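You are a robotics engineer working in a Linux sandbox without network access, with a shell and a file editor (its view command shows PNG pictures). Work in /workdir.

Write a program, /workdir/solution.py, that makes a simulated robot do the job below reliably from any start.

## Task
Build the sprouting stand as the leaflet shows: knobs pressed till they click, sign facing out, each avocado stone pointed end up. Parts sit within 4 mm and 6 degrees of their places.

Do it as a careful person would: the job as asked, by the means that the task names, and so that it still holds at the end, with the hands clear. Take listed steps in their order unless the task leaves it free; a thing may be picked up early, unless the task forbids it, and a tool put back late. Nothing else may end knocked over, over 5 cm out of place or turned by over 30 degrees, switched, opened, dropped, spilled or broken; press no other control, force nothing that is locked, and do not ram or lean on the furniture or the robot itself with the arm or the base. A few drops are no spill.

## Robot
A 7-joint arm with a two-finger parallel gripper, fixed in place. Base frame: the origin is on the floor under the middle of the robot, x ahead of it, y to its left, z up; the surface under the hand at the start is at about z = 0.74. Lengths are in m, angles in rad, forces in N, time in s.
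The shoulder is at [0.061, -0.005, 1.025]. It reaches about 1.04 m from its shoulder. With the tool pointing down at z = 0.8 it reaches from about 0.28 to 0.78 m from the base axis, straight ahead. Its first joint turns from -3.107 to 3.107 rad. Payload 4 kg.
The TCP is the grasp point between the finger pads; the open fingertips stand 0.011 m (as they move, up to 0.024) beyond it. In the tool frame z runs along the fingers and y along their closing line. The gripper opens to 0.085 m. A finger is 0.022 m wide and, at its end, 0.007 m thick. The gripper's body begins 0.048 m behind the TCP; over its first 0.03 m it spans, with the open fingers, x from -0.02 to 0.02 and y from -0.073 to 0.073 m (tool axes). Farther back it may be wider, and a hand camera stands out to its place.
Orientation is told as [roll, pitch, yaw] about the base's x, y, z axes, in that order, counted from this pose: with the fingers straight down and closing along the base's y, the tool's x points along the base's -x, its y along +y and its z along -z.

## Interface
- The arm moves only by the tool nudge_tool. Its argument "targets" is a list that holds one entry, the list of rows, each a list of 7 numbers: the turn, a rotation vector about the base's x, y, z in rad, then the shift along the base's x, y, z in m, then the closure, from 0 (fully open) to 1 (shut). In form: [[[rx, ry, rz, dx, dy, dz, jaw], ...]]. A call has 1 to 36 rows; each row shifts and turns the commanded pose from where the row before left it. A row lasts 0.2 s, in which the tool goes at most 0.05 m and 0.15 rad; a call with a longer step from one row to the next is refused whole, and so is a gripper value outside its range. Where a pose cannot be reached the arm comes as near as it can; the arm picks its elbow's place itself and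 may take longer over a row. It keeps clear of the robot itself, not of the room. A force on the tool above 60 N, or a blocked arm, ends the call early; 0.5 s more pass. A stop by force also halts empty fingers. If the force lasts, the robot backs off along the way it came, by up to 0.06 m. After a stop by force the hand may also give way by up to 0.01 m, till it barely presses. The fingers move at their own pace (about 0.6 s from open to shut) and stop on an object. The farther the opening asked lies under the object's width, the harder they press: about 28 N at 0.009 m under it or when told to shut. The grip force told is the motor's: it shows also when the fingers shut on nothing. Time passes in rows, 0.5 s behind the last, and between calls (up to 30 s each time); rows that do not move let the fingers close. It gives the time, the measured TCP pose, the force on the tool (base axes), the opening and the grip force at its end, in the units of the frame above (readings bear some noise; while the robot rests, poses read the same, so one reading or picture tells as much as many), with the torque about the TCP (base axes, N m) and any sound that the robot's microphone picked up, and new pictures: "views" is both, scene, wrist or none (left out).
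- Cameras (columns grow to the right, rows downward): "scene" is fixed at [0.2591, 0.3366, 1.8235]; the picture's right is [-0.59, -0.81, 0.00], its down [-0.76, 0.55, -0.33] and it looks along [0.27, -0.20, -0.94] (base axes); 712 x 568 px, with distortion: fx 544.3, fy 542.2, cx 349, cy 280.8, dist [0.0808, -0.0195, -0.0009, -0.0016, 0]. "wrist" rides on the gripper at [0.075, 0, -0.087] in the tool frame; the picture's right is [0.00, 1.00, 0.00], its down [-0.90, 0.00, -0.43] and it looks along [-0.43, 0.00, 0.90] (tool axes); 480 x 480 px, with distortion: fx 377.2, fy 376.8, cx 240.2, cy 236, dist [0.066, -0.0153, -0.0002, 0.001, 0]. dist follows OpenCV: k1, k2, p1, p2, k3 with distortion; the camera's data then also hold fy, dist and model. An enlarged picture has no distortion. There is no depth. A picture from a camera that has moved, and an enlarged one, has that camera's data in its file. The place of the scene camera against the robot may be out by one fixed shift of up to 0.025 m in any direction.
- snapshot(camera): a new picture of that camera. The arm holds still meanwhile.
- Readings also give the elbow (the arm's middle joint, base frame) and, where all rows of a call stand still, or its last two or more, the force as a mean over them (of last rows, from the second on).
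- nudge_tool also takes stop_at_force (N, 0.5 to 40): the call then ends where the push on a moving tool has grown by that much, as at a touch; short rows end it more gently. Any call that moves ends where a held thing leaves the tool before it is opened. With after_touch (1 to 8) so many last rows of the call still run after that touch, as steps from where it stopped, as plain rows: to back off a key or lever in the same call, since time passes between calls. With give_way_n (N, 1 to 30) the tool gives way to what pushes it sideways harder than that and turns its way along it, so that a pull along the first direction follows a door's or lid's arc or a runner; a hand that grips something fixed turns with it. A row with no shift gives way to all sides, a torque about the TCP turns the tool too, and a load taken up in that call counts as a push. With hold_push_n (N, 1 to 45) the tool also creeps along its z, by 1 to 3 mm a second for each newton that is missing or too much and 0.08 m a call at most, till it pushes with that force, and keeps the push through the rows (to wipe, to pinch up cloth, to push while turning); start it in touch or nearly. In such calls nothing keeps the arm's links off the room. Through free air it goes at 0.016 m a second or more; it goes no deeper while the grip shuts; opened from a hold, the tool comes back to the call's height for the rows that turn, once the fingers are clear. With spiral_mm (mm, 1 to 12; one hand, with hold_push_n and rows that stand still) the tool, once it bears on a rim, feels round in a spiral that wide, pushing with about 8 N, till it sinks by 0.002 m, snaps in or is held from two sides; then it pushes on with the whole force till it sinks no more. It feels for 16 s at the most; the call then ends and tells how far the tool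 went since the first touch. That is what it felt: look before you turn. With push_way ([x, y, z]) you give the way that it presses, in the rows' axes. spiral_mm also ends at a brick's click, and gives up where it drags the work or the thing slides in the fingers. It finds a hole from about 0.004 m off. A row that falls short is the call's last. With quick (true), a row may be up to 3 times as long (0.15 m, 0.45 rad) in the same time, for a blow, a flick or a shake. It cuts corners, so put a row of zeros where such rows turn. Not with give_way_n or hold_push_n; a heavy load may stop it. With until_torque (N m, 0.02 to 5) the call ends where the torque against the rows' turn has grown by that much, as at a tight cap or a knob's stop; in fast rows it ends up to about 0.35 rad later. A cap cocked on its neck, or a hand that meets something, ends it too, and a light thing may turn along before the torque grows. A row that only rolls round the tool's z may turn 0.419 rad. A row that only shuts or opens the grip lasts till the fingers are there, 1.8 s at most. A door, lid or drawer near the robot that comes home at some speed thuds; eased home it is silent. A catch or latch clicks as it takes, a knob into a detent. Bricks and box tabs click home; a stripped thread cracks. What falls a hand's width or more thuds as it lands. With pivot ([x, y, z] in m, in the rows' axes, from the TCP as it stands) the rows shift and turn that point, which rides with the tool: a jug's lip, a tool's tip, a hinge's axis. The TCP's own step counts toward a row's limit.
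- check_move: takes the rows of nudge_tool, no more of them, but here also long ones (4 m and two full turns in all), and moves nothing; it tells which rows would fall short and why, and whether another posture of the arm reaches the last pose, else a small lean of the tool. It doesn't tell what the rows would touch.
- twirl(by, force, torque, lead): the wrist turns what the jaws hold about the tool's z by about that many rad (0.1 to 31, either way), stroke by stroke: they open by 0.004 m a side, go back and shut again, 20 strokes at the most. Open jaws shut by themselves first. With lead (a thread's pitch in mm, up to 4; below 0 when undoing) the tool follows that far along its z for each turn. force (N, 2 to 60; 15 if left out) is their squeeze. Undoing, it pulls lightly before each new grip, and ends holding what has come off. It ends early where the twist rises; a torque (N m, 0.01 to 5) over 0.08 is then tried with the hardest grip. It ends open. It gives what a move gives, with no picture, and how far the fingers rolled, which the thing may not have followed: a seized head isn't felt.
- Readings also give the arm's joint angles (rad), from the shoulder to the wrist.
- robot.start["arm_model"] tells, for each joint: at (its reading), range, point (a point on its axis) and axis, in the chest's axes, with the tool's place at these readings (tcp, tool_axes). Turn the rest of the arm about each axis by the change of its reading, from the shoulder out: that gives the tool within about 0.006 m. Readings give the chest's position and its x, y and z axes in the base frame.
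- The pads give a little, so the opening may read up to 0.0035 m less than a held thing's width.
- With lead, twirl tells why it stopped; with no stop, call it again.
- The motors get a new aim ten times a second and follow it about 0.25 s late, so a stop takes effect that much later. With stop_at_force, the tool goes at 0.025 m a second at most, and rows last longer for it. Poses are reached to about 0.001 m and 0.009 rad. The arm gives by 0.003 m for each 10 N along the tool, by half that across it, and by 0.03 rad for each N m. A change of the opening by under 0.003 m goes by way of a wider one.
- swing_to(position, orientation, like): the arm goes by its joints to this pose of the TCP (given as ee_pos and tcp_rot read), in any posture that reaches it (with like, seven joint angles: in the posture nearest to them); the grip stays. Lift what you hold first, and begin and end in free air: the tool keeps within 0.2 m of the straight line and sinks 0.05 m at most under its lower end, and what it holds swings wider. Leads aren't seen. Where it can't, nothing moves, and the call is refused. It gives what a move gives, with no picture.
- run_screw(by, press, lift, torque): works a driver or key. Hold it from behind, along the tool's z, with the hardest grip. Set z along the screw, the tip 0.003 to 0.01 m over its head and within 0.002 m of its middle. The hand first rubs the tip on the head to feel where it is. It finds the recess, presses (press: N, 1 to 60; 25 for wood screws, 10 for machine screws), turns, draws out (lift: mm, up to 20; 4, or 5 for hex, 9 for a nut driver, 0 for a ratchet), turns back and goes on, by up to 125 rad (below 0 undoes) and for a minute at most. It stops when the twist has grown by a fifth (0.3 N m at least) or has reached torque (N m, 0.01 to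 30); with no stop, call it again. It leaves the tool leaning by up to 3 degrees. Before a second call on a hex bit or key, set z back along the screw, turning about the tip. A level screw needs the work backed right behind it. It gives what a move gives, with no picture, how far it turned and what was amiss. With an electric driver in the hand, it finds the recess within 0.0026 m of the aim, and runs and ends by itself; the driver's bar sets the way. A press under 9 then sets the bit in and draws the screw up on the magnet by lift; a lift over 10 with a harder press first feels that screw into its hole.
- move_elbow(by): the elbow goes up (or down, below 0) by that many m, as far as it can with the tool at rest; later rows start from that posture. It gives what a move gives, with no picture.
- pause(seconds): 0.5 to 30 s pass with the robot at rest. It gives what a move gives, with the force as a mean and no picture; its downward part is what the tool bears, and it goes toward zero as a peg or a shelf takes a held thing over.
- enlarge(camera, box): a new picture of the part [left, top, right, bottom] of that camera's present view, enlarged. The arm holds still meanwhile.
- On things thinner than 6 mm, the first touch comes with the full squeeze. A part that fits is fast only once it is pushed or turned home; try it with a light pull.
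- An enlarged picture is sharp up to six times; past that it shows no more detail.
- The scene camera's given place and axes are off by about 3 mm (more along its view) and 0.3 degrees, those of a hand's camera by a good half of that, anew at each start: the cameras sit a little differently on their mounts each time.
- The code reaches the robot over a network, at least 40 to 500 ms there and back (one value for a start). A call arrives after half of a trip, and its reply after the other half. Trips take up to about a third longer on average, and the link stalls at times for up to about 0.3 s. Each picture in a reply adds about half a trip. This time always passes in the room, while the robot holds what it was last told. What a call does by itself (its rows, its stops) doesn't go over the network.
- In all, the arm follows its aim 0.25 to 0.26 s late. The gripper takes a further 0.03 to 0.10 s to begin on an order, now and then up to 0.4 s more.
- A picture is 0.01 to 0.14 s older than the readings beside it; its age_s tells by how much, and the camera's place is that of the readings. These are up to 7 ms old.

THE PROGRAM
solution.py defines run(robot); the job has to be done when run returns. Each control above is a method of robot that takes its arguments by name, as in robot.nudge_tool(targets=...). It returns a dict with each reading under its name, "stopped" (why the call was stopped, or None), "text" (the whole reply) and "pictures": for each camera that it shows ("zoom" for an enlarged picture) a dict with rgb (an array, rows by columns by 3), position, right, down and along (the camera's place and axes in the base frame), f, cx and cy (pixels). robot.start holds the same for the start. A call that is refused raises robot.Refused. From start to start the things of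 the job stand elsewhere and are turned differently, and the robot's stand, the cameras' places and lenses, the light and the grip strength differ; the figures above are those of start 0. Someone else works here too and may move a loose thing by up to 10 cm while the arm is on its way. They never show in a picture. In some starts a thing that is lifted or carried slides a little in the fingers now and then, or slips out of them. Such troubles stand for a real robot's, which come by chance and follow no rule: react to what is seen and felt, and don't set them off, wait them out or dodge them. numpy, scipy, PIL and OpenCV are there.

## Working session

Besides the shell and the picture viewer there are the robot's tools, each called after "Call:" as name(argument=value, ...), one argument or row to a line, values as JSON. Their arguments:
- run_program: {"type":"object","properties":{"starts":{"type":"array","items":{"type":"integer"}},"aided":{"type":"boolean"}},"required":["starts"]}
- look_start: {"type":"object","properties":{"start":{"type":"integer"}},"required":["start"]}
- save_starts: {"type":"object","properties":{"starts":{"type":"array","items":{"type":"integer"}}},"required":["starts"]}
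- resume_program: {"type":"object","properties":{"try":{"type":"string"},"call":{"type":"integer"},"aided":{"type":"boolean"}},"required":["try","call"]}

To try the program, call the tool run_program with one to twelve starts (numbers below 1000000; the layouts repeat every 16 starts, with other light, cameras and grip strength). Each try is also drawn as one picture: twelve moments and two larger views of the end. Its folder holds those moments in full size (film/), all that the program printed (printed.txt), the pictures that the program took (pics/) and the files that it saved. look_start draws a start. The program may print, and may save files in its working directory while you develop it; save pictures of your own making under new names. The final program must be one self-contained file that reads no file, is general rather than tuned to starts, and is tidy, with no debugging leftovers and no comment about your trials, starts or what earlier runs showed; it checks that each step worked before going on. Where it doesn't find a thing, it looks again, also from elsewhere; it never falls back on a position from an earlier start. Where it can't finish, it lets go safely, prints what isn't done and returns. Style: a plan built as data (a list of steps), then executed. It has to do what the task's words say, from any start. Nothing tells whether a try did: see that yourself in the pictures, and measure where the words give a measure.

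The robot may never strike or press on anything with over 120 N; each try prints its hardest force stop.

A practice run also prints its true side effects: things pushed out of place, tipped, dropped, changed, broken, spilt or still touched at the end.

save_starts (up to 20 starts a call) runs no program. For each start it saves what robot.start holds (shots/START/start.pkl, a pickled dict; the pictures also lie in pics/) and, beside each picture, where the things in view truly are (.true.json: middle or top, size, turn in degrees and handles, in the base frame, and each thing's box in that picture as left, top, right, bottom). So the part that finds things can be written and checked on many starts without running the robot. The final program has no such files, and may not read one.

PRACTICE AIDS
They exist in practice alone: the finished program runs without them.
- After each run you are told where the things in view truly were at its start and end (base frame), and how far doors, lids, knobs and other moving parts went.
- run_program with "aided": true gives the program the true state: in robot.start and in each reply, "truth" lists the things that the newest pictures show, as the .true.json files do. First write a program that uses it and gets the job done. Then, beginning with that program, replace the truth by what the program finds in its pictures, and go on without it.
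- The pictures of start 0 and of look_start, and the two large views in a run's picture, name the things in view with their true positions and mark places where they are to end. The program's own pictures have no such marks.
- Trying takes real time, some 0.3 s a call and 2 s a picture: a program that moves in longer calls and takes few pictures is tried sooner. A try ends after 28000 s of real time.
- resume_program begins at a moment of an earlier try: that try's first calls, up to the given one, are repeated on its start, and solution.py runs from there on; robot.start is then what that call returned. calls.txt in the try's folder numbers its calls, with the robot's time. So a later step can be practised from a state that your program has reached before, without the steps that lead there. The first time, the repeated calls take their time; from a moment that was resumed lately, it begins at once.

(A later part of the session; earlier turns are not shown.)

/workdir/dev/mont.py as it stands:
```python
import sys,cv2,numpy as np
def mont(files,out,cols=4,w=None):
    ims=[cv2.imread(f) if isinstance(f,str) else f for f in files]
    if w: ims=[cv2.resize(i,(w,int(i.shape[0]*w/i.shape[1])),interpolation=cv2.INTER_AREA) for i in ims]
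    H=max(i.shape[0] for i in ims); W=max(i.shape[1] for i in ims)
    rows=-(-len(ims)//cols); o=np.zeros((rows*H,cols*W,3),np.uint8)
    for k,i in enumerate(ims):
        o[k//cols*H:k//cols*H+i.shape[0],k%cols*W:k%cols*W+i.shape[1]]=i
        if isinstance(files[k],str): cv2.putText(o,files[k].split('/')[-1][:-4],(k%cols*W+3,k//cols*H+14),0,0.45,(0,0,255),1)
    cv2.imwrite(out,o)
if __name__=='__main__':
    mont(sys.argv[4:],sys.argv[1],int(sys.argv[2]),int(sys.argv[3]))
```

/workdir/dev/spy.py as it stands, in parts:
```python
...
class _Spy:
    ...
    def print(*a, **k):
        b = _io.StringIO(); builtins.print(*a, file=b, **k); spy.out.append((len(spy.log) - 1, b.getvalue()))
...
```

Call:
run_program(
  starts=[16,17,18,19,20,21,22,23,24,25,26,27],
  aided=true,
)

```text
start 16: the program ran to its end; ended at 387 s after 237 calls; force stops 0; side effects: none; picture: runs/010_start16/film.png
truly, at the start (base frame, m): slotted oak base middle [0.396, 0.079, 0.755], turned -1.0 degrees; end board middle [0.606, 0.478, 0.79], turned 0.0 degrees; end board middle [0.656, 0.478, 0.79], turned 0.0 degrees; chalk sign middle [0.554, 0.478, 0.774], turned -90.0 degrees; holed deck middle [0.611, 0.192, 0.751], turned -86.0 degrees; clear beaker middle [0.475, -0.039, 0.786], turned -83.0 degrees; sprouting collar middle [0.554, -0.099, 0.75], turned -90.0 degrees; avocado stone middle [0.5, 0.378, 0.767], turned -92.0 degrees; clear beaker middle [0.571, -0.029, 0.786], turned -94.0 degrees; sprouting collar middle [0.651, -0.145, 0.75], turned -63.0 degrees; avocado stone middle [0.566, 0.376, 0.767], turned -92.0 degrees; clear beaker middle [0.7, -0.039, 0.786], turned 88.0 degrees; sprouting collar middle [0.78, -0.144, 0.75], turned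 32.0 degrees; avocado stone middle [0.715, 0.371, 0.763], turned -7.0 degrees; wooden knob middle [0.338, -0.044, 0.75], turned -61.0 degrees; wooden knob middle [0.478, 0.268, 0.75], turned -72.0 degrees
truly, at the end (base frame, m): slotted oak base middle [0.396, 0.079, 0.755], turned -1.0 degrees; end board middle [0.515, 0.084, 0.797], turned 179.0 degrees; end board middle [0.656, 0.478, 0.79], turned 0.0 degrees; chalk sign middle [0.394, 0.038, 0.781], turned -1.0 degrees; holed deck middle [0.397, 0.088, 0.803], turned 179.0 degrees; clear beaker middle [0.397, 0.088, 0.816], turned -47.0 degrees; sprouting collar middle [0.396, 0.088, 0.864], turned -1.0 degrees; avocado stone middle [0.396, 0.088, 0.881], turned 179.0 degrees; clear beaker middle [0.467, 0.085, 0.816], turned -68.0 degrees; sprouting collar middle [0.468, 0.085, 0.864], turned 69.0 degrees; avocado stone middle [0.467, 0.085, 0.882], turned -179.0 degrees; clear beaker middle [0.326, 0.089, 0.816], turned 111.0 degrees; sprouting collar middle [0.325, 0.088, 0.864], turned 179.0 degrees; avocado stone middle [0.325, 0.088, 0.881], turned 180.0 degrees; wooden knob middle [0.219, 0.033, 0.75], turned 36.0 degrees; freezer stick middle [0.512, -0.241, 0.796], turned -90.0 degrees
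  rel [-71.1   7.8 141. ] 180.0 1 [0.858, 0.905]

start 17: the program ran to its end; ended at 426 s after 247 calls; force stops 0; side effects: none; picture: runs/010_start17/film.png
truly, at the start (base frame, m): slotted oak base middle [0.467, 0.155, 0.755], turned -167.0 degrees; end board middle [0.608, 0.428, 0.79], turned -2.0 degrees; end board middle [0.658, 0.426, 0.79], turned -2.0 degrees; chalk sign middle [0.556, 0.429, 0.774], turned -92.0 degrees; holed deck middle [0.735, 0.127, 0.758], turned -89.0 degrees; clear beaker middle [0.384, -0.034, 0.786], turned 111.0 degrees; sprouting collar middle [0.592, -0.14, 0.75], turned -88.0 degrees; avocado stone middle [0.47, 0.306, 0.763], turned -53.0 degrees; clear beaker middle [0.598, -0.031, 0.786], turned -57.0 degrees; sprouting collar middle [0.741, -0.2, 0.75], turned -167.0 degrees; avocado stone middle [0.629, 0.321, 0.767], turned -86.0 degrees; clear beaker middle [0.702, -0.085, 0.786], turned 14.0 degrees; sprouting collar middle [0.884, -0.178, 0.75], turned -32.0 degrees; avocado stone middle [0.748, 0.392, 0.763], turned -84.0 degrees; wooden knob middle [0.508, -0.017, 0.75], turned 116.0 degrees; wooden knob middle [0.451, 0.013, 0.75], turned -99.0 degrees
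truly, at the end (base frame, m): slotted oak base middle [0.467, 0.155, 0.755], turned -167.0 degrees; end board middle [0.352, 0.12, 0.797], turned -167.0 degrees; chalk sign middle [0.458, 0.195, 0.781], turned -167.0 degrees; holed deck middle [0.469, 0.147, 0.826], turned 13.0 degrees; clear beaker middle [0.398, 0.13, 0.816], turned 58.0 degrees; sprouting collar middle [0.397, 0.131, 0.864], turned -144.0 degrees; avocado stone middle [0.397, 0.131, 0.881], turned -168.0 degrees; sprouting collar middle [0.884, -0.178, 0.75], turned -32.0 degrees; wooden knob middle [0.352, 0.12, 0.841], turned 170.0 degrees; thumb nut middle [0.51, -0.22, 0.748], turned -90.0 degrees; freezer stick middle [0.562, -0.291, 0.796], turned -90.0 degrees; thumb nut middle [0.57, -0.22, 0.748], turned -90.0 degrees; freezer stick middle [0.62, -0.291, 0.796], turned -90.0 degrees; freezer stick middle [0.562, -0.349, 0.796], turned -90.0 degrees; freezer stick middle [0.62, -0.349, 0.796], turned -90.0 degrees; freezer stick middle [0.678, -0.291, 0.796], turned -90.0 degrees
FAILED

start 18: the program ran to its end; ended at 450 s after 235 calls; force stops 0; side effects: none; picture: runs/010_start18/film.png
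truly, at the start (base frame, m): slotted oak base middle [0.553, 0.291, 0.755], turned -92.0 degrees; end board middle [0.459, 0.61, 0.79], turned -33.0 degrees; end board middle [0.501, 0.583, 0.79], turned -33.0 degrees; chalk sign middle [0.416, 0.639, 0.774], turned -123.0 degrees; holed deck middle [0.677, 0.287, 0.758], turned -95.0 degrees; clear beaker middle [0.329, 0.155, 0.786], turned 172.0 degrees; sprouting collar middle [0.405, 0.273, 0.75], turned -6.0 degrees; avocado stone middle [0.394, 0.46, 0.763], turned 6.0 degrees; clear beaker middle [0.708, 0.081, 0.786], turned -72.0 degrees; sprouting collar middle [0.604, 0.066, 0.75], turned -13.0 degrees; avocado stone middle [0.57, 0.48, 0.767], turned -90.0 degrees; clear beaker middle [0.437, 0.068, 0.786], turned 130.0 degrees; sprouting collar middle [0.598, -0.029, 0.75], turned 75.0 degrees; avocado stone middle [0.699, 0.597, 0.763], turned -2.0 degrees; wooden knob middle [0.42, 0.394, 0.75], turned -136.0 degrees; wooden knob middle [0.513, 0.07, 0.75], turned -174.0 degrees
truly, at the end (base frame, m): slotted oak base middle [0.554, 0.289, 0.755], turned -92.0 degrees; end board middle [0.459, 0.61, 0.79], turned -33.0 degrees; end board middle [0.501, 0.583, 0.79], turned -33.0 degrees; chalk sign middle [0.514, 0.29, 0.781], turned -92.0 degrees; holed deck middle [0.562, 0.288, 0.774], turned -92.0 degrees; clear beaker middle [0.561, 0.289, 0.816], turned 155.0 degrees; sprouting collar middle [0.561, 0.289, 0.864], turned 155.0 degrees; avocado stone middle [0.561, 0.289, 0.881], turned 156.0 degrees; clear beaker middle [0.56, 0.217, 0.816], turned -91.0 degrees; sprouting collar middle [0.559, 0.218, 0.864], turned 156.0 degrees; avocado stone middle [0.559, 0.218, 0.881], turned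 -49.0 degrees; clear beaker middle [0.564, 0.36, 0.816], turned -92.0 degrees; sprouting collar middle [0.564, 0.361, 0.864], turned -92.0 degrees; avocado stone middle [0.564, 0.361, 0.881], turned 42.0 degrees; wooden knob middle [0.556, 0.168, 0.788], turned -92.0 degrees; wooden knob middle [0.565, 0.407, 0.788], turned -93.0 degrees
  rel [-72.3   7.5 141. ] 42.0 2 [0.857, 0.905]

start 19: the program ran to its end; ended at 459 s after 262 calls; force stops 0; side effects: none; picture: runs/010_start19/film.png
truly, at the start (base frame, m): slotted oak base middle [0.49, 0.185, 0.755], turned -135.0 degrees; end board middle [0.561, 0.52, 0.79], turned 1.0 degrees; end board middle [0.611, 0.521, 0.79], turned 1.0 degrees; chalk sign middle [0.509, 0.518, 0.774], turned -89.0 degrees; holed deck middle [0.701, 0.108, 0.758], turned -96.0 degrees; clear beaker middle [0.62, -0.098, 0.786], turned 153.0 degrees; sprouting collar middle [0.539, -0.065, 0.75], turned 157.0 degrees; avocado stone middle [0.331, 0.368, 0.763], turned 8.0 degrees; clear beaker middle [0.808, -0.187, 0.786], turned -37.0 degrees; sprouting collar middle [0.337, -0.023, 0.75], turned -2.0 degrees; avocado stone middle [0.639, 0.402, 0.767], turned -77.0 degrees; clear beaker middle [0.768, -0.069, 0.786], turned 87.0 degrees; sprouting collar middle [0.685, -0.172, 0.75], turned -88.0 degrees; avocado stone middle [0.694, 0.542, 0.763], turned -44.0 degrees; wooden knob middle [0.3, 0.095, 0.75], turned 98.0 degrees; wooden knob middle [0.431, -0.003, 0.75], turned 55.0 degrees
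truly, at the end (base frame, m): slotted oak base middle [0.49, 0.185, 0.755], turned -135.0 degrees; end board middle [0.411, 0.095, 0.797], turned -135.0 degrees; end board middle [0.58, 0.265, 0.797], turned 45.0 degrees; chalk sign middle [0.461, 0.214, 0.781], turned -135.0 degrees; holed deck middle [0.495, 0.18, 0.826], turned -135.0 degrees; clear beaker middle [0.495, 0.18, 0.816], turned -135.0 degrees; sprouting collar middle [0.495, 0.179, 0.864], turned 180.0 degrees; avocado stone middle [0.495, 0.179, 0.881], turned 115.0 degrees; clear beaker middle [0.445, 0.128, 0.816], turned 22.0 degrees; sprouting collar middle [0.444, 0.128, 0.864], turned 45.0 degrees; avocado stone middle [0.444, 0.128, 0.881], turned -46.0 degrees; clear beaker middle [0.547, 0.23, 0.816], turned 135.0 degrees; sprouting collar middle [0.547, 0.229, 0.864], turned -134.0 degrees; avocado stone middle [0.547, 0.23, 0.881], turned -45.0 degrees; wooden knob middle [0.411, 0.095, 0.841], turned 113.0 degrees; wooden knob middle [0.58, 0.265, 0.841], turned 90.0 degrees
  rel [-72.1   8.5 141. ] -45.0 3 [0.856, 0.906]

start 20: the program ran to its end; ended at 447 s after 245 calls; force stops 1, the hardest at 60 N; side effects: none; picture: runs/010_start20/film.png
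truly, at the start (base frame, m): slotted oak base middle [0.415, 0.165, 0.755], turned -60.0 degrees; end board middle [0.558, 0.523, 0.79], turned 14.0 degrees; end board middle [0.607, 0.535, 0.79], turned 14.0 degrees; chalk sign middle [0.508, 0.51, 0.774], turned -76.0 degrees; holed deck middle [0.685, 0.175, 0.758], turned -90.0 degrees; clear beaker middle [0.533, -0.096, 0.786], turned 142.0 degrees; sprouting collar middle [0.9, -0.074, 0.75], turned 103.0 degrees; avocado stone middle [0.467, 0.38, 0.767], turned -93.0 degrees; clear beaker middle [0.619, -0.016, 0.786], turned -55.0 degrees; sprouting collar middle [0.715, -0.044, 0.75], turned 94.0 degrees; avocado stone middle [0.533, 0.376, 0.767], turned -93.0 degrees; clear beaker middle [0.74, -0.214, 0.786], turned 87.0 degrees; sprouting collar middle [0.578, 0.117, 0.75], turned 93.0 degrees; avocado stone middle [0.669, 0.387, 0.763], turned 46.0 degrees; wooden knob middle [0.319, -0.068, 0.75], turned -135.0 degrees; wooden knob middle [0.535, -0.017, 0.75], turned 5.0 degrees
truly, at the end (base frame, m): slotted oak base middle [0.415, 0.165, 0.755], turned -60.0 degrees; end board middle [0.482, 0.065, 0.797], turned -60.0 degrees; chalk sign middle [0.379, 0.145, 0.781], turned -60.0 degrees; holed deck middle [0.421, 0.169, 0.826], turned -60.0 degrees; clear beaker middle [0.422, 0.169, 0.816], turned -60.0 degrees; sprouting collar middle [0.9, -0.074, 0.75], turned 103.0 degrees; avocado stone middle [0.422, 0.169, 0.798], turned -57.0 degrees; sprouting collar middle [0.459, 0.107, 0.864], turned -82.0 degrees; avocado stone middle [0.459, 0.106, 0.881], turned -57.0 degrees; sprouting collar middle [0.386, 0.231, 0.864], turned -60.0 degrees; avocado stone middle [0.386, 0.231,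 0.881], turned 142.0 degrees; wooden knob middle [0.482, 0.065, 0.841], turned 8.0 degrees; wooden knob middle [0.362, 0.273, 0.841], turned 165.0 degrees; freezer stick middle [0.512, -0.241, 0.796], turned -90.0 degrees; thumb nut middle [0.46, -0.17, 0.748], turned -90.0 degrees; thumb nut middle [0.52, -0.17, 0.748], turned -90.0 degrees
  rel [-71.7   7.9 141. ] 142.0 2 [0.857, 0.905]

start 21: the program ran to its end; ended at 337 s after 214 calls; force stops 0; side effects: none; picture: runs/010_start21/film.png
truly, at the start (base frame, m): slotted oak base middle [0.469, 0.234, 0.755], turned -165.0 degrees; end board middle [0.566, 0.537, 0.79], turned -21.0 degrees; end board middle [0.612, 0.518, 0.79], turned -21.0 degrees; chalk sign middle [0.518, 0.556, 0.774], turned -111.0 degrees; holed deck middle [0.694, 0.192, 0.758], turned -92.0 degrees; clear beaker middle [0.548, 0.008, 0.786], turned 66.0 degrees; sprouting collar middle [0.536, -0.081, 0.75], turned -11.0 degrees; avocado stone middle [0.482, 0.412, 0.767], turned -89.0 degrees; clear beaker middle [0.379, 0.062, 0.786], turned -3.0 degrees; sprouting collar middle [0.645, -0.03, 0.75], turned -24.0 degrees; avocado stone middle [0.548, 0.413, 0.767], turned -89.0 degrees; clear beaker middle [0.495, 0.077, 0.786], turned 95.0 degrees; sprouting collar middle [0.724, -0.148, 0.75], turned 114.0 degrees; avocado stone middle [0.708, 0.45, 0.763], turned -171.0 degrees; wooden knob middle [0.46, 0.005, 0.75], turned 89.0 degrees; wooden knob middle [0.381, -0.113, 0.75], turned -178.0 degrees
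truly, at the end (base frame, m): slotted oak base middle [0.469, 0.234, 0.755], turned -165.0 degrees; end board middle [0.566, 0.537, 0.79], turned -21.0 degrees; end board middle [0.612, 0.518, 0.79], turned -21.0 degrees; chalk sign middle [0.458, 0.273, 0.781], turned -165.0 degrees; holed deck middle [0.471, 0.227, 0.774], turned -165.0 degrees; clear beaker middle [0.471, 0.227, 0.816], turned 172.0 degrees; sprouting collar middle [0.401, 0.208, 0.864], turned 172.0 degrees; avocado stone middle [0.471, 0.227, 0.797], turned -166.0 degrees; clear beaker middle [0.401, 0.208, 0.816], turned 83.0 degrees; sprouting collar middle [0.676, -0.058, 0.75], turned -54.0 degrees; avocado stone middle [0.401, 0.208, 0.881], turned -164.0 degrees; clear beaker middle [0.542, 0.246, 0.816], turned -165.0 degrees; sprouting collar middle [0.542, 0.245, 0.864], turned -165.0 degrees; avocado stone middle [0.542, 0.245, 0.881], turned 167.0 degrees; wooden knob middle [0.356, 0.195, 0.788], turned 173.0 degrees; wooden knob middle [0.586, 0.256, 0.788], turned -142.0 degrees
  rel [-73.4   8.3 141. ] 167.0 3 [0.856, 0.906]

start 22: the program ran to its end; ended at 468 s after 254 calls; force stops 1, the hardest at 75 N; side effects: none; picture: runs/010_start22/film.png
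truly, at the start (base frame, m): slotted oak base middle [0.392, 0.225, 0.755], turned -171.0 degrees; end board middle [0.445, 0.52, 0.79], turned 25.0 degrees; end board middle [0.49, 0.541, 0.79], turned 25.0 degrees; chalk sign middle [0.398, 0.498, 0.774], turned -65.0 degrees; holed deck middle [0.685, 0.156, 0.758], turned -87.0 degrees; clear beaker middle [0.761, -0.199, 0.786], turned -164.0 degrees; sprouting collar middle [0.516, -0.097, 0.75], turned -163.0 degrees; avocado stone middle [0.489, 0.393, 0.767], turned -88.0 degrees; clear beaker middle [0.68, -0.172, 0.786], turned -171.0 degrees; sprouting collar middle [0.388, 0.096, 0.75], turned -104.0 degrees; avocado stone middle [0.555, 0.395, 0.767], turned -88.0 degrees; clear beaker middle [0.67, -0.07, 0.786], turned -101.0 degrees; sprouting collar middle [0.748, -0.109, 0.75], turned 0.0 degrees; avocado stone middle [0.706, 0.392, 0.763], turned -13.0 degrees; wooden knob middle [0.605, -0.002, 0.75], turned 179.0 degrees; wooden knob middle [0.569, 0.254, 0.75], turned -7.0 degrees
truly, at the end (base frame, m): slotted oak base middle [0.373, 0.22, 0.755], turned -172.0 degrees; end board middle [0.256, 0.188, 0.815], turned 8.0 degrees; end board middle [0.495, 0.23, 0.797], turned 8.0 degrees; chalk sign middle [0.367, 0.261, 0.781], turned -172.0 degrees; holed deck middle [0.379, 0.21, 0.835], turned -170.0 degrees; clear beaker middle [0.472, 0.106, 0.786], turned 145.0 degrees; sprouting collar middle [0.374, 0.212, 0.841], turned -175.0 degrees; avocado stone middle [0.375, 0.211, 0.859], turned -172.0 degrees; clear beaker middle [0.561, 0.028, 0.762], turned 40.0 degrees; sprouting collar middle [0.304, 0.201, 0.846], turned -102.0 degrees; avocado stone middle [0.31, 0.197, 0.862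], turned -166.0 degrees; clear beaker middle [0.468, 0.228, 0.855], turned 169.0 degrees; sprouting collar middle [0.424, 0.216, 0.863], turned -9.0 degrees; avocado stone middle [0.522, 0.324, 0.758], turned -81.0 degrees; wooden knob middle [0.263, 0.189, 0.859], turned 71.0 degrees; wooden knob middle [0.621, 0.27, 0.751], turned 132.0 degrees
FAILED

start 23: the program ran to its end; ended at 513 s after 274 calls; force stops 0; side effects: none; picture: runs/010_start23/film.png
truly, at the start (base frame, m): slotted oak base middle [0.522, 0.295, 0.755], turned -91.0 degrees; end board middle [0.461, 0.606, 0.79], turned -2.0 degrees; end board middle [0.511, 0.604, 0.79], turned -2.0 degrees; chalk sign middle [0.409, 0.608, 0.774], turned -92.0 degrees; holed deck middle [0.709, 0.354, 0.757], turned -92.0 degrees; clear beaker middle [0.366, 0.349, 0.786], turned 163.0 degrees; sprouting collar middle [0.591, -0.033, 0.75], turned -89.0 degrees; avocado stone middle [0.418, 0.479, 0.767], turned -88.0 degrees; clear beaker middle [0.706, 0.05, 0.786], turned -98.0 degrees; sprouting collar middle [0.58, 0.076, 0.75], turned -40.0 degrees; avocado stone middle [0.484, 0.481, 0.767], turned -88.0 degrees; clear beaker middle [0.843, -0.02, 0.786], turned 35.0 degrees; sprouting collar middle [0.462, 0.068, 0.75], turned 4.0 degrees; avocado stone middle [0.656, 0.623, 0.763], turned -50.0 degrees; wooden knob middle [0.42, 0.149, 0.75], turned -6.0 degrees; wooden knob middle [0.376, 0.087, 0.75], turned -94.0 degrees
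truly, at the end (base frame, m): slotted oak base middle [0.524, 0.292, 0.755], turned -91.0 degrees; end board middle [0.53, 0.172, 0.797], turned 89.0 degrees; end board middle [0.534, 0.412, 0.797], turned 89.0 degrees; chalk sign middle [0.483, 0.293, 0.781], turned -91.0 degrees; holed deck middle [0.532, 0.293, 0.826], turned -91.0 degrees; clear beaker middle [0.531, 0.293, 0.816], turned -92.0 degrees; sprouting collar middle [0.583, -0.036, 0.75], turned -47.0 degrees; avocado stone middle [0.532, 0.292, 0.797], turned -95.0 degrees; clear beaker middle [0.53, 0.22, 0.816], turned -86.0 degrees; sprouting collar middle [0.53, 0.22, 0.864], turned 160.0 degrees; avocado stone middle [0.53, 0.22, 0.881], turned -90.0 degrees; clear beaker middle [0.534, 0.365, 0.816], turned 134.0 degrees; sprouting collar middle [0.534, 0.365, 0.864], turned 179.0 degrees; avocado stone middle [0.534, 0.365, 0.881], turned -24.0 degrees; wooden knob middle [0.53, 0.172, 0.842], turned 152.0 degrees; wooden knob middle [0.534, 0.412, 0.841], turned -23.0 degrees
  rel [-73.2   8.7 141. ] -24.0 1 [0.857, 0.905]

start 24: the program ran to its end; ended at 480 s after 268 calls; force stops 0; side effects: none; picture: runs/010_start24/film.png
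truly, at the start (base frame, m): slotted oak base middle [0.56, 0.287, 0.755], turned -91.0 degrees; end board middle [0.472, 0.62, 0.79], turned 13.0 degrees; end board middle [0.521, 0.631, 0.79], turned 13.0 degrees; chalk sign middle [0.421, 0.608, 0.774], turned -77.0 degrees; holed deck middle [0.714, 0.239, 0.752], turned -98.0 degrees; clear beaker middle [0.533, 0.053, 0.786], turned -179.0 degrees; sprouting collar middle [0.461, 0.0, 0.75], turned 108.0 degrees; avocado stone middle [0.484, 0.486, 0.767], turned -94.0 degrees; clear beaker middle [0.632, 0.024, 0.786], turned 115.0 degrees; sprouting collar middle [0.658, -0.062, 0.75], turned 28.0 degrees; avocado stone middle [0.55, 0.481, 0.767], turned -94.0 degrees; clear beaker middle [0.459, 0.109, 0.786], turned 0.0 degrees; sprouting collar middle [0.76, -0.079, 0.75], turned 32.0 degrees; avocado stone middle [0.632, 0.59, 0.763], turned -49.0 degrees; wooden knob middle [0.447, 0.281, 0.75], turned -70.0 degrees; wooden knob middle [0.47, 0.164, 0.75], turned -163.0 degrees
truly, at the end (base frame, m): slotted oak base middle [0.56, 0.287, 0.755], turned -90.0 degrees; end board middle [0.576, 0.164, 0.815], turned 92.0 degrees; end board middle [0.569, 0.406, 0.797], turned 90.0 degrees; chalk sign middle [0.388, 0.603, 0.753], turned -77.0 degrees; holed deck middle [0.572, 0.284, 0.835], turned -88.0 degrees; clear beaker middle [0.57, 0.284, 0.816], turned 171.0 degrees; sprouting collar middle [0.571, 0.285, 0.864], turned -151.0 degrees; avocado stone middle [0.571, 0.285, 0.881], turned -86.0 degrees; clear beaker middle [0.528, 0.067, 0.762], turned 92.0 degrees; sprouting collar middle [0.57, 0.216, 0.846], turned -134.0 degrees; avocado stone middle [0.573, 0.215, 0.863], turned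 -21.0 degrees; clear beaker middle [0.569, 0.355, 0.816], turned 156.0 degrees; sprouting collar middle [0.568, 0.356, 0.864], turned 133.0 degrees; avocado stone middle [0.569, 0.355, 0.881], turned 3.0 degrees; wooden knob middle [0.576, 0.167, 0.859], turned -87.0 degrees; wooden knob middle [0.569, 0.404, 0.842], turned -115.0 degrees
  rel [-68.   9. 141.] 3.0 11 [0.854, 0.908]

start 25: the program ran to its end; ended at 431 s after 262 calls; force stops 1, the hardest at 80 N; side effects: none; picture: runs/010_start25/film.png
truly, at the start (base frame, m): slotted oak base middle [0.435, 0.129, 0.755], turned -8.0 degrees; end board middle [0.6, 0.487, 0.79], turned 5.0 degrees; end board middle [0.65, 0.492, 0.79], turned 5.0 degrees; chalk sign middle [0.549, 0.482, 0.774], turned -85.0 degrees; holed deck middle [0.706, 0.176, 0.757], turned -84.0 degrees; clear beaker middle [0.318, -0.081, 0.786], turned 179.0 degrees; sprouting collar middle [0.682, -0.079, 0.75], turned 12.0 degrees; avocado stone middle [0.331, 0.362, 0.763], turned 60.0 degrees; clear beaker middle [0.673, -0.166, 0.786], turned 57.0 degrees; sprouting collar middle [0.477, -0.029, 0.75], turned -115.0 degrees; avocado stone middle [0.541, 0.311, 0.767], turned -121.0 degrees; clear beaker middle [0.377, -0.009, 0.786], turned -168.0 degrees; sprouting collar middle [0.875, -0.115, 0.75], turned 115.0 degrees; avocado stone middle [0.725, 0.451, 0.763], turned -82.0 degrees; wooden knob middle [0.607, -0.073, 0.75], turned -37.0 degrees; wooden knob middle [0.375, -0.065, 0.75], turned 0.0 degrees
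truly, at the end (base frame, m): slotted oak base middle [0.435, 0.129, 0.755], turned -8.0 degrees; end board middle [0.317, 0.154, 0.797], turned 172.0 degrees; chalk sign middle [0.43, 0.088, 0.781], turned -8.0 degrees; holed deck middle [0.436, 0.137, 0.826], turned 172.0 degrees; clear beaker middle [0.437, 0.137, 0.816], turned 149.0 degrees; sprouting collar middle [0.436, 0.138, 0.864], turned 60.0 degrees; avocado stone middle [0.437, 0.137, 0.881], turned 103.0 degrees; sprouting collar middle [0.507, 0.127, 0.864], turned 172.0 degrees; avocado stone middle [0.507, 0.127, 0.881], turned 172.0 degrees; clear beaker middle [0.364, 0.147, 0.816], turned 172.0 degrees; sprouting collar middle [0.364, 0.148, 0.864], turned 104.0 degrees; avocado stone middle [0.364, 0.148, 0.881], turned -120.0 degrees; wooden knob middle [0.555, 0.12, 0.841], turned 59.0 degrees; wooden knob middle [0.375, -0.065, 0.75], turned 0.0 degrees; freezer stick middle [0.512, -0.241, 0.796], turned -90.0 degrees; thumb nut middle [0.46, -0.17, 0.748], turned -90.0 degrees
  rel [-73.    8.9 141. ] -120.0 4 [0.856, 0.906]

start 26: the program ran to its end; ended at 449 s after 242 calls; force stops 0; side effects: none; picture: runs/010_start26/film.png
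truly, at the start (base frame, m): slotted oak base middle [0.541, 0.239, 0.755], turned -90.0 degrees; end board middle [0.469, 0.579, 0.79], turned -3.0 degrees; end board middle [0.519, 0.576, 0.79], turned -3.0 degrees; chalk sign middle [0.417, 0.582, 0.774], turned -93.0 degrees; holed deck middle [0.674, 0.236, 0.758], turned 90.0 degrees; clear beaker middle [0.723, 0.037, 0.786], turned 55.0 degrees; sprouting collar middle [0.835, -0.052, 0.75], turned 112.0 degrees; avocado stone middle [0.388, 0.42, 0.763], turned 159.0 degrees; clear beaker middle [0.591, -0.096, 0.786], turned -32.0 degrees; sprouting collar middle [0.404, 0.171, 0.75], turned -71.0 degrees; avocado stone middle [0.57, 0.43, 0.767], turned -90.0 degrees; clear beaker middle [0.569, 0.0, 0.786], turned -31.0 degrees; sprouting collar middle [0.701, -0.075, 0.75], turned 72.0 degrees; avocado stone middle [0.723, 0.491, 0.763], turned 160.0 degrees; wooden knob middle [0.445, 0.311, 0.75], turned 87.0 degrees; wooden knob middle [0.398, -0.013, 0.75], turned -127.0 degrees
truly, at the end (base frame, m): slotted oak base middle [0.547, 0.237, 0.755], turned -88.0 degrees; end board middle [0.56, 0.118, 0.797], turned -88.0 degrees; end board middle [0.55, 0.358, 0.797], turned 92.0 degrees; chalk sign middle [0.506, 0.235, 0.781], turned -87.0 degrees; holed deck middle [0.555, 0.238, 0.826], turned -88.0 degrees; clear beaker middle [0.556, 0.239, 0.816], turned 159.0 degrees; sprouting collar middle [0.555, 0.238, 0.864], turned -155.0 degrees; avocado stone middle [0.555, 0.239, 0.881], turned -88.0 degrees; clear beaker middle [0.558, 0.166, 0.816], turned -178.0 degrees; sprouting collar middle [0.558, 0.165, 0.864], turned -88.0 degrees; avocado stone middle [0.559, 0.165, 0.881],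 turned -88.0 degrees; clear beaker middle [0.552, 0.309, 0.816], turned 92.0 degrees; sprouting collar middle [0.552, 0.31, 0.864], turned -110.0 degrees; avocado stone middle [0.552, 0.31, 0.881], turned -135.0 degrees; wooden knob middle [0.545, 0.119, 0.841], turned -93.0 degrees; wooden knob middle [0.55, 0.358, 0.841], turned -42.0 degrees
  rel [-72.8   7.5 141. ] -135.0 6 [0.856, 0.907]

start 27: the program ran to its end; ended at 439 s after 260 calls; force stops 0; side effects: none; picture: runs/010_start27/film.png
truly, at the start (base frame, m): slotted oak base middle [0.429, 0.197, 0.755], turned -16.0 degrees; end board middle [0.47, 0.581, 0.79], turned 23.0 degrees; end board middle [0.516, 0.601, 0.79], turned 23.0 degrees; chalk sign middle [0.422, 0.56, 0.774], turned -67.0 degrees; holed deck middle [0.68, 0.241, 0.758], turned -85.0 degrees; clear beaker middle [0.874, -0.087, 0.786], turned 74.0 degrees; sprouting collar middle [0.481, -0.042, 0.75], turned -98.0 degrees; avocado stone middle [0.341, 0.389, 0.763], turned 57.0 degrees; clear beaker middle [0.635, 0.036, 0.786], turned -81.0 degrees; sprouting collar middle [0.606, -0.101, 0.75], turned -58.0 degrees; avocado stone middle [0.6, 0.421, 0.767], turned -92.0 degrees; clear beaker middle [0.57, 0.04, 0.786], turned 87.0 degrees; sprouting collar middle [0.716, -0.04, 0.75], turned -57.0 degrees; avocado stone middle [0.698, 0.548, 0.763], turned -47.0 degrees; wooden knob middle [0.404, 0.009, 0.75], turned -174.0 degrees; wooden knob middle [0.452, 0.043, 0.75], turned 156.0 degrees
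truly, at the end (base frame, m): slotted oak base middle [0.427, 0.193, 0.755], turned -15.0 degrees; end board middle [0.545, 0.169, 0.797], turned -15.0 degrees; end board middle [0.313, 0.233, 0.797], turned -15.0 degrees; chalk sign middle [0.415, 0.154, 0.781], turned -15.0 degrees; holed deck middle [0.443, 0.27, 0.76], turned 165.0 degrees; clear beaker middle [0.428, 0.201, 0.816], turned 75.0 degrees; sprouting collar middle [0.428, 0.201, 0.864], turned 165.0 degrees; avocado stone middle [0.428, 0.201, 0.881], turned 97.0 degrees; clear beaker middle [0.499, 0.182, 0.816], turned -83.0 degrees; sprouting collar middle [0.499, 0.182, 0.864], turned 52.0 degrees; avocado stone middle [0.499, 0.182, 0.881], turned -127.0 degrees; clear beaker middle [0.359, 0.219, 0.816], turned -83.0 degrees; sprouting collar middle [0.36, 0.22, 0.864], turned 7.0 degrees; avocado stone middle [0.36, 0.22, 0.881], turned -105.0 degrees; wooden knob middle [0.545, 0.169, 0.841], turned 165.0 degrees; wooden knob middle [0.313, 0.233, 0.841], turned 52.0 degrees
  rel [-71.7   8.7 141. ] -105.0 1 [0.858, 0.905]
```

```bash
cd /workdir && for d in runs/010_*; do echo "## $d $(python3 -c "
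import pickle;l=pickle.load(open('$d/log.pkl','rb'))['log'];print('grip',max(e.get('grasp_force',0) for e in l))")"; grep -E "NO PLAN|TROUBLE|moved|FAILED|Trace" $d/out.txt | cut -c1-130 | tr '\n' ';'; echo; done
```

```text
## runs/010_start16 grip 44.8
[42] NO PLAN board;[71] FAILED;[107] FAILED;
## runs/010_start17 grip 39.3
[194] NO PLAN collar;[246] FAILED;
## runs/010_start18 grip 38.5
[31] NO PLAN board;[31] NO PLAN board;[54]   ## moved base [0.553, 0.291, 0.755] -> [0.554, 0.289, 0.755] -92.0 0;[61] FAILED;[77] FAILED;[98] FAILED;
## runs/010_start19 grip 44.4

## runs/010_start20 grip 39.6
[166] TROUBLE a move ended early (stopped in row 25: the force on the tool passed its limit at 60 N (the readings are from after t;[217] FAILED;
## runs/010_start21 grip 36.5
[31] NO PLAN board;[31] NO PLAN board;[57] FAILED;[71] FAILED;[86] FAILED;[136] TROUBLE the part left the fingers;[143]   ## moved collar [0.645, -0.03, 0.75] -> [0.635, -0.013, 0.75] 102.0 0;[184] FAILED;
## runs/010_start22 grip 35.6
[109]   ## moved base [0.392, 0.225, 0.755] -> [0.373, 0.22, 0.755] -172.0 0;[119] FAILED;[136] FAILED;[153] FAILED;[171] FAILED;[184] FAILED;[198] FAILED;[213] FAILED;[226] FAILED;[241] FAILED;[253] FAILED;
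## runs/010_start23 grip 23.7
[62]   ## moved base [0.522, 0.295, 0.755] -> [0.524, 0.292, 0.755] -91.0 0;[186] TROUBLE the part left the fingers;[240] FAILED;
## runs/010_start24 grip 38.4
[69] TROUBLE the part left the fingers;[145] TROUBLE the part left the fingers;[195] FAILED;[248] FAILED;
## runs/010_start25 grip 44.4
[67]   ## moved sign [0.549, 0.482, 0.774] -> [0.547, 0.482, 0.774] -85.0 0;[79]   ## moved deck [0.706, 0.176, 0.757] -> [0.677, 0.189, 0.752] -86.0 15;[94] TROUBLE the part left the fingers;[117] TROUBLE a move ended early (stopped in row 3: the force on the tool passed its limit at 80 N (the readings are from after th;[156]   ## moved beaker [0.377, -0.009, 0.786] -> [0.377, -0.004, 0.786] -167.0 0;
## runs/010_start26 grip 35.7
[82]   ## moved base [0.541, 0.239, 0.755] -> [0.544, 0.237, 0.755] -90.0 0;[97]   ## moved base [0.544, 0.237, 0.755] -> [0.547, 0.237, 0.755] -88.0 0;[107] FAILED;
## runs/010_start27 grip 30.4
[82]   ## moved base [0.429, 0.197, 0.755] -> [0.427, 0.193, 0.755] -15.0 0;[91] FAILED;
```

```bash
cd /workdir && cat > dev/held.py <<'EOF'
import sys,re,glob,numpy as np
for d in sorted(glob.glob(sys.argv[1])):
    out=[];cur=None
    for l in open(d+'/out.txt'):
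        m=re.match(r'\[(\d+)\] (.*)',l)
        if not m: continue
        n,t=int(m[1]),m[2]
        if t.startswith('=='): cur=[t.split()[1],n,[]]; out.append(cur)
        if t.startswith('  held') and cur:
            v=np.array(t[t.index('[')+1:t.index(']')].split(),float); r=t[t.index(']')+1:].split()
            cur[2].append((n,v,float(r[0]),float(r[1]),float(r[3])))
    print(d)
    for k,n,h in out:
        if len(h)>=3:
            for a,b,name in zip(h[1:],h[2:],('lift','carry')):
                dv=b[1]-a[1]
                if np.linalg.norm(dv)>2.5 or abs(b[3]-a[3])>2: print('   ',k,b[0],name,dv.round(1),'tilt',a[3],b[3],'w',a[4],b[4])
EOF
python3 dev/held.py 'runs/010*'
```

```text
runs/010_start16
runs/010_start17
runs/010_start18
runs/010_start19
runs/010_start20
runs/010_start21
runs/010_start22
    beaker 162 carry [-3.2 -0.7 -0.5] tilt 0.0 8.0 w 43.9 43.9
runs/010_start23
    board 42 carry [-3.  -0.8  5.8] tilt 0.0 0.0 w 56.0 56.0
    knob 110 carry [-0.2 -0.4 -3.8] tilt 0.0 0.0 w 21.7 21.7
runs/010_start24
runs/010_start25
    board 39 carry [-1.2  0.1  4.3] tilt 0.0 0.0 w 56.1 56.1
    knob 107 carry [ 0.   0.8 -3.4] tilt 0.0 0.0 w 21.7 21.7
runs/010_start26
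runs/010_start27
```

```bash
cd /workdir && cat > dev/calls.py <<'EOF'
import sys,pickle,glob,numpy as np
np.set_printoptions(precision=1,suppress=True,linewidth=200)
def show(d,a,b,kind=None):
    L=pickle.load(open(glob.glob(d)[-1]+'/log.pkl','rb')); out={}
    for n,t in L['out']: out.setdefault(n,[]).append(t.strip()[:150])
    ee=None
    for n,e in enumerate(L['log']):
        if 'ee_pos' in e: ee=np.array(e['ee_pos'])
        if a<=n<=b:
            kw={k:v for k,v in e['kw'].items() if k!='targets'}
            s=f"{n} {e['call'][:5]}"+(f"{len(e['kw']['targets'][0])}" if 'targets' in e['kw'] else '')+(' '+','.join(f'{k[:5]}={v}' for k,v in kw.items()) if e['call']=='nudge_tool' and kw else '')
            if 'ee_pos' in e: s+=f" t{e['clock']:.0f} {ee*1e3} F{np.array(e['wrist_force'])} w{e['grip_width']*1e3:.1f} {(e['stopped'] or '')[8:52]} {e.get('heard','')}"
            if 'refused' in e: s+=' REFUSED '+e['refused'][:100]
            if kind and e.get('truth'):
                c=[t for t in e['truth'] if t['name'].endswith(kind)]
                if c:
                    t=min(c,key=lambda t:np.linalg.norm(t['centre']-ee)); s+=f" | {(np.array(t['centre'])*1e3).round().astype(int)} y{t['yaw']:.0f} t{t['tilt']}"
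            print(s)
            if not kind:
                for t in out.get(n,[]): print('     >',t)
if __name__=='__main__': show('runs/'+sys.argv[1],int(sys.argv[2]),int(sys.argv[3]),sys.argv[4] if len(sys.argv)>4 else None)
EOF
for a in "21 133 139 collar" "23 183 188 collar" "24 66 71 sign" "24 142 147 beaker" "25 91 96 knob" "25 113 118 knob"; do set -- $a; echo "# $a"; python3 dev/calls.py 010_start$1 $2 $3 $4; done
```

```text
# 21 133 139 collar
133 nudge3 t211 [536.6 -81.3 764.3] F[-0.5  0.7  0.4] w71.3   | [536 -81 750] y-11 t0
134 nudge1 t212 [536.6 -81.3 764.3] F[-0.3  0.2 -0.4] w53.3   | [536 -81 750] y-12 t0
135 nudge3 t214 [535.2 -80.6 804.2] F[ 0.5 -0.6  0.4] w53.3   | [535 -81 790] y-12 t0
136 nudge28 t218 [511.1 141.7 968.9] F[ 0.5 -1.4 -0.5] w41.4 in row 21: the held thing left the tool; the thud | [635 -13 750] y102 t0
137 pause t219 [511.6 141.  969.2] F[-0.2  0.1  0.3] w41.4   | [635 -13 750] y102 t0
138 pause t220 [511.6 141.  969.1] F[-0.1  0.   0. ] w41.4   | [635 -13 750] y102 t0
139 snaps | [635 -13 750] y102 t0
# 23 183 188 collar
183 nudge4 t351 [592.5 -31.7 763.6] F[-0.3  0.  -0.7] w72.1   | [591 -33 750] y-89 t0
184 nudge3 t352 [590.6 -33.3 764. ] F[ 0.2  0.4 -0.6] w72.1   | [591 -33 750] y-89 t0
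185 nudge1 t353 [590.6 -33.2 764. ] F[-0.7 -0.1  0.6] w53.9   | [591 -33 750] y-89 t1
186 nudge3 t355 [590.5 -34.1 804.6] F[-0.7  0.2 -0.6] w42.0   | [583 -36 750] y-47 t0
187 pause t356 [590.5 -34.  804.6] F[-0.3 -0.9 -0.9] w42.0   | [583 -36 750] y-47 t0
188 pause t357 [590.5 -34.1 804.6] F[ 1.  -0.4  0. ] w42.0   | [583 -36 750] y-47 t0
# 24 66 71 sign
66 nudge5 t117 [422.1 603.8 806.6] F[0.4 0.3 0.3] w22.5   | [421 608 774] y-77 t0
67 nudge1 t118 [421.9 603.9 806.7] F[0.9 0.8 0.2] w3.9   | [421 608 774] y-77 t0
68 nudge3 t120 [422.7 603.9 846.8] F[ 0.5  0.2 -1.2] w3.9   | [422 608 814] y-77 t0
69 nudge17 t122 [489.3 483.  969.8] F[ 3.5 -2.3  1.3] w0.0 in row 9: the held thing left the tool; the  thud | [388 603 753] y-77 t113
70 pause t123 [485.7 486.8 968.4] F[0.1 0.1 0.4] w0.0   | [388 603 753] y-77 t113
71 pause t125 [485.7 486.8 968.4] F[ 0.4 -0.4  0.6] w0.0   | [388 603 753] y-77 t113
# 24 142 147 beaker
142 nudge3 t258 [631.7  24.3 828.5] F[-0.2 -0.2 -0.4] w62.5   | [632  24 786] y115 t0
143 nudge1 t259 [632.5  23.6 829. ] F[0.6 0.2 1.1] w44.0   | [632  24 786] y115 t0
144 nudge3 t260 [633.   23.6 867. ] F[ 0.  -0.1  0. ] w44.0   | [633  24 824] y115 t0
145 nudge28 t264 [614.8 105.7 969.3] F[1.  0.5 0.6] w32.3 in row 14: the held thing left the tool; the thud | [528  67 762] y92 t90
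146 pause t265 [615.  104.7 969.6] F[ 0.2 -0.1 -0.5] w32.3   | [528  67 762] y92 t90
147 pause t266 [615.  104.7 969.5] F[-0.1 -0.5 -0.6] w32.3   | [528  67 762] y92 t90
# 25 91 96 knob
91 nudge3 t150 [437.6 137.  861.2] F[-1.1 -0.4 -0.1] w58.0   | [375 -65 750] y0 t0
92 nudge3 t152 [437.  136.5 862.2] F[-0.3 -0.4  0. ] w58.0   | [375 -65 750] y0 t0
93 nudge6 stop_=6 t153 [438.4 137.4 850.7] F[0.1 1.1 0.3] w57.7 in row 5: the force on the tool changed by a  | [375 -65 750] y0 t0
94 nudge2 hold_=10,spira=5,push_=[0, 0, -1] t170 [441.6 140.9 843.7] F[-0.8  1.8  0.9] w50.5 in row 2: it sank and bears again, or is hel  | [375 -65 750] y0 t0
95 pause t171 [441.5 139.5 843. ] F[ 0.6 -0.1  0.2] w46.0   | [375 -65 750] y0 t0
96 pause t172 [441.8 139.9 843.5] F[-0.2 -0.6 -1.1] w46.0   | [375 -65 750] y0 t0
# 25 113 118 knob
113 nudge1 t199 [556.1 120.4 853.3] F[ 0.4 -0.4  0.8] w29.9  snap | [555 120 841] y59 t0
114 nudge2 t201 [557.  120.5 904.3] F[-0.7 -0.1  0.2] w29.9   | [555 120 841] y59 t0
115 nudge14 t204 [374.3 -66.8 828.1] F[ 0.5 -0.1 -0.3] w40.0   | [375 -65 750] y0 t0
116 snaps | [375 -65 750] y0 t0
117 nudge4 t206 [379.7 -67.7 813.3] F[1.  0.  3.6] w41.1 in row 3: the force on the tool passed its l  | [375 -65 750] y0 t0
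118 pause t207 [379.8 -67.8 813.7] F[0.2 0.1 0.6] w41.1   | [375 -65 750] y0 t0
```

```bash
cd /workdir && cat > dev/moves.py <<'EOF'
import sys,pickle,glob,numpy as np
for d in sorted(glob.glob('runs/'+sys.argv[1])):
    L=pickle.load(open(d+'/log.pkl','rb'))['log']; known={}; ee=None; res=[]
    for n,e in enumerate(L):
        if 'ee_pos' in e: ee=np.array(e['ee_pos'])
        for t in e.get('truth') or []:
            c=np.array(t['centre']); k=known.setdefault(t['name'],[])
            if not k or min(np.linalg.norm(c-x) for x in k)>.008:
                if k and n>22 and t['foot_top_z'][0]<.75 and np.linalg.norm(c-ee)>.08: res.append(f"{n}:{t['name'].split()[-1]}{t['centre']}t{t['tilt']}")
                k.append(c)
    print(d[5:],' '.join(res))
    if len(sys.argv)>2: print(sorted(known))
EOF
python3 dev/moves.py '010*'; python3 dev/moves.py '010*16' x | tail -1;  python3 dev/mont.py pics/m1.png 6 320 $(ls runs/010_start20/pics/*wrist.png | sed -n '2,17p')
```

```text
010_start16 106:knob[0.215, 0.031, 0.752]t9
010_start17 
010_start18 
010_start19 95:stick[0.512, -0.241, 0.796]t0
010_start20 
010_start21 136:collar[0.635, -0.013, 0.75]t0 136:collar[0.676, -0.058, 0.75]t0
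010_start22 105:base[0.378, 0.222, 0.755]t0 118:knob[0.619, 0.266, 0.753]t101 137:beaker[0.472, 0.107, 0.786]t180 164:beaker[0.562, 0.028, 0.762]t90 253:stone[0.503, 0.342, 0.771]t68 254:stone[0.522, 0.324, 0.758]t90
010_start23 
010_start24 69:sign[0.388, 0.603, 0.753]t113 145:beaker[0.528, 0.067, 0.762]t90
010_start25 78:deck[0.677, 0.189, 0.752]t14 101:stick[0.57, -0.241, 0.796]t0 116:nut[0.46, -0.17, 0.748]t0 184:stick[0.512, -0.241, 0.796]t0
010_start26 
010_start27 90:deck[0.443, 0.269, 0.76]t35
['avocado stone', 'chalk sign', 'clear beaker', 'end board', 'holed deck', 'slotted oak base', 'sprouting collar', 'wooden knob']
```

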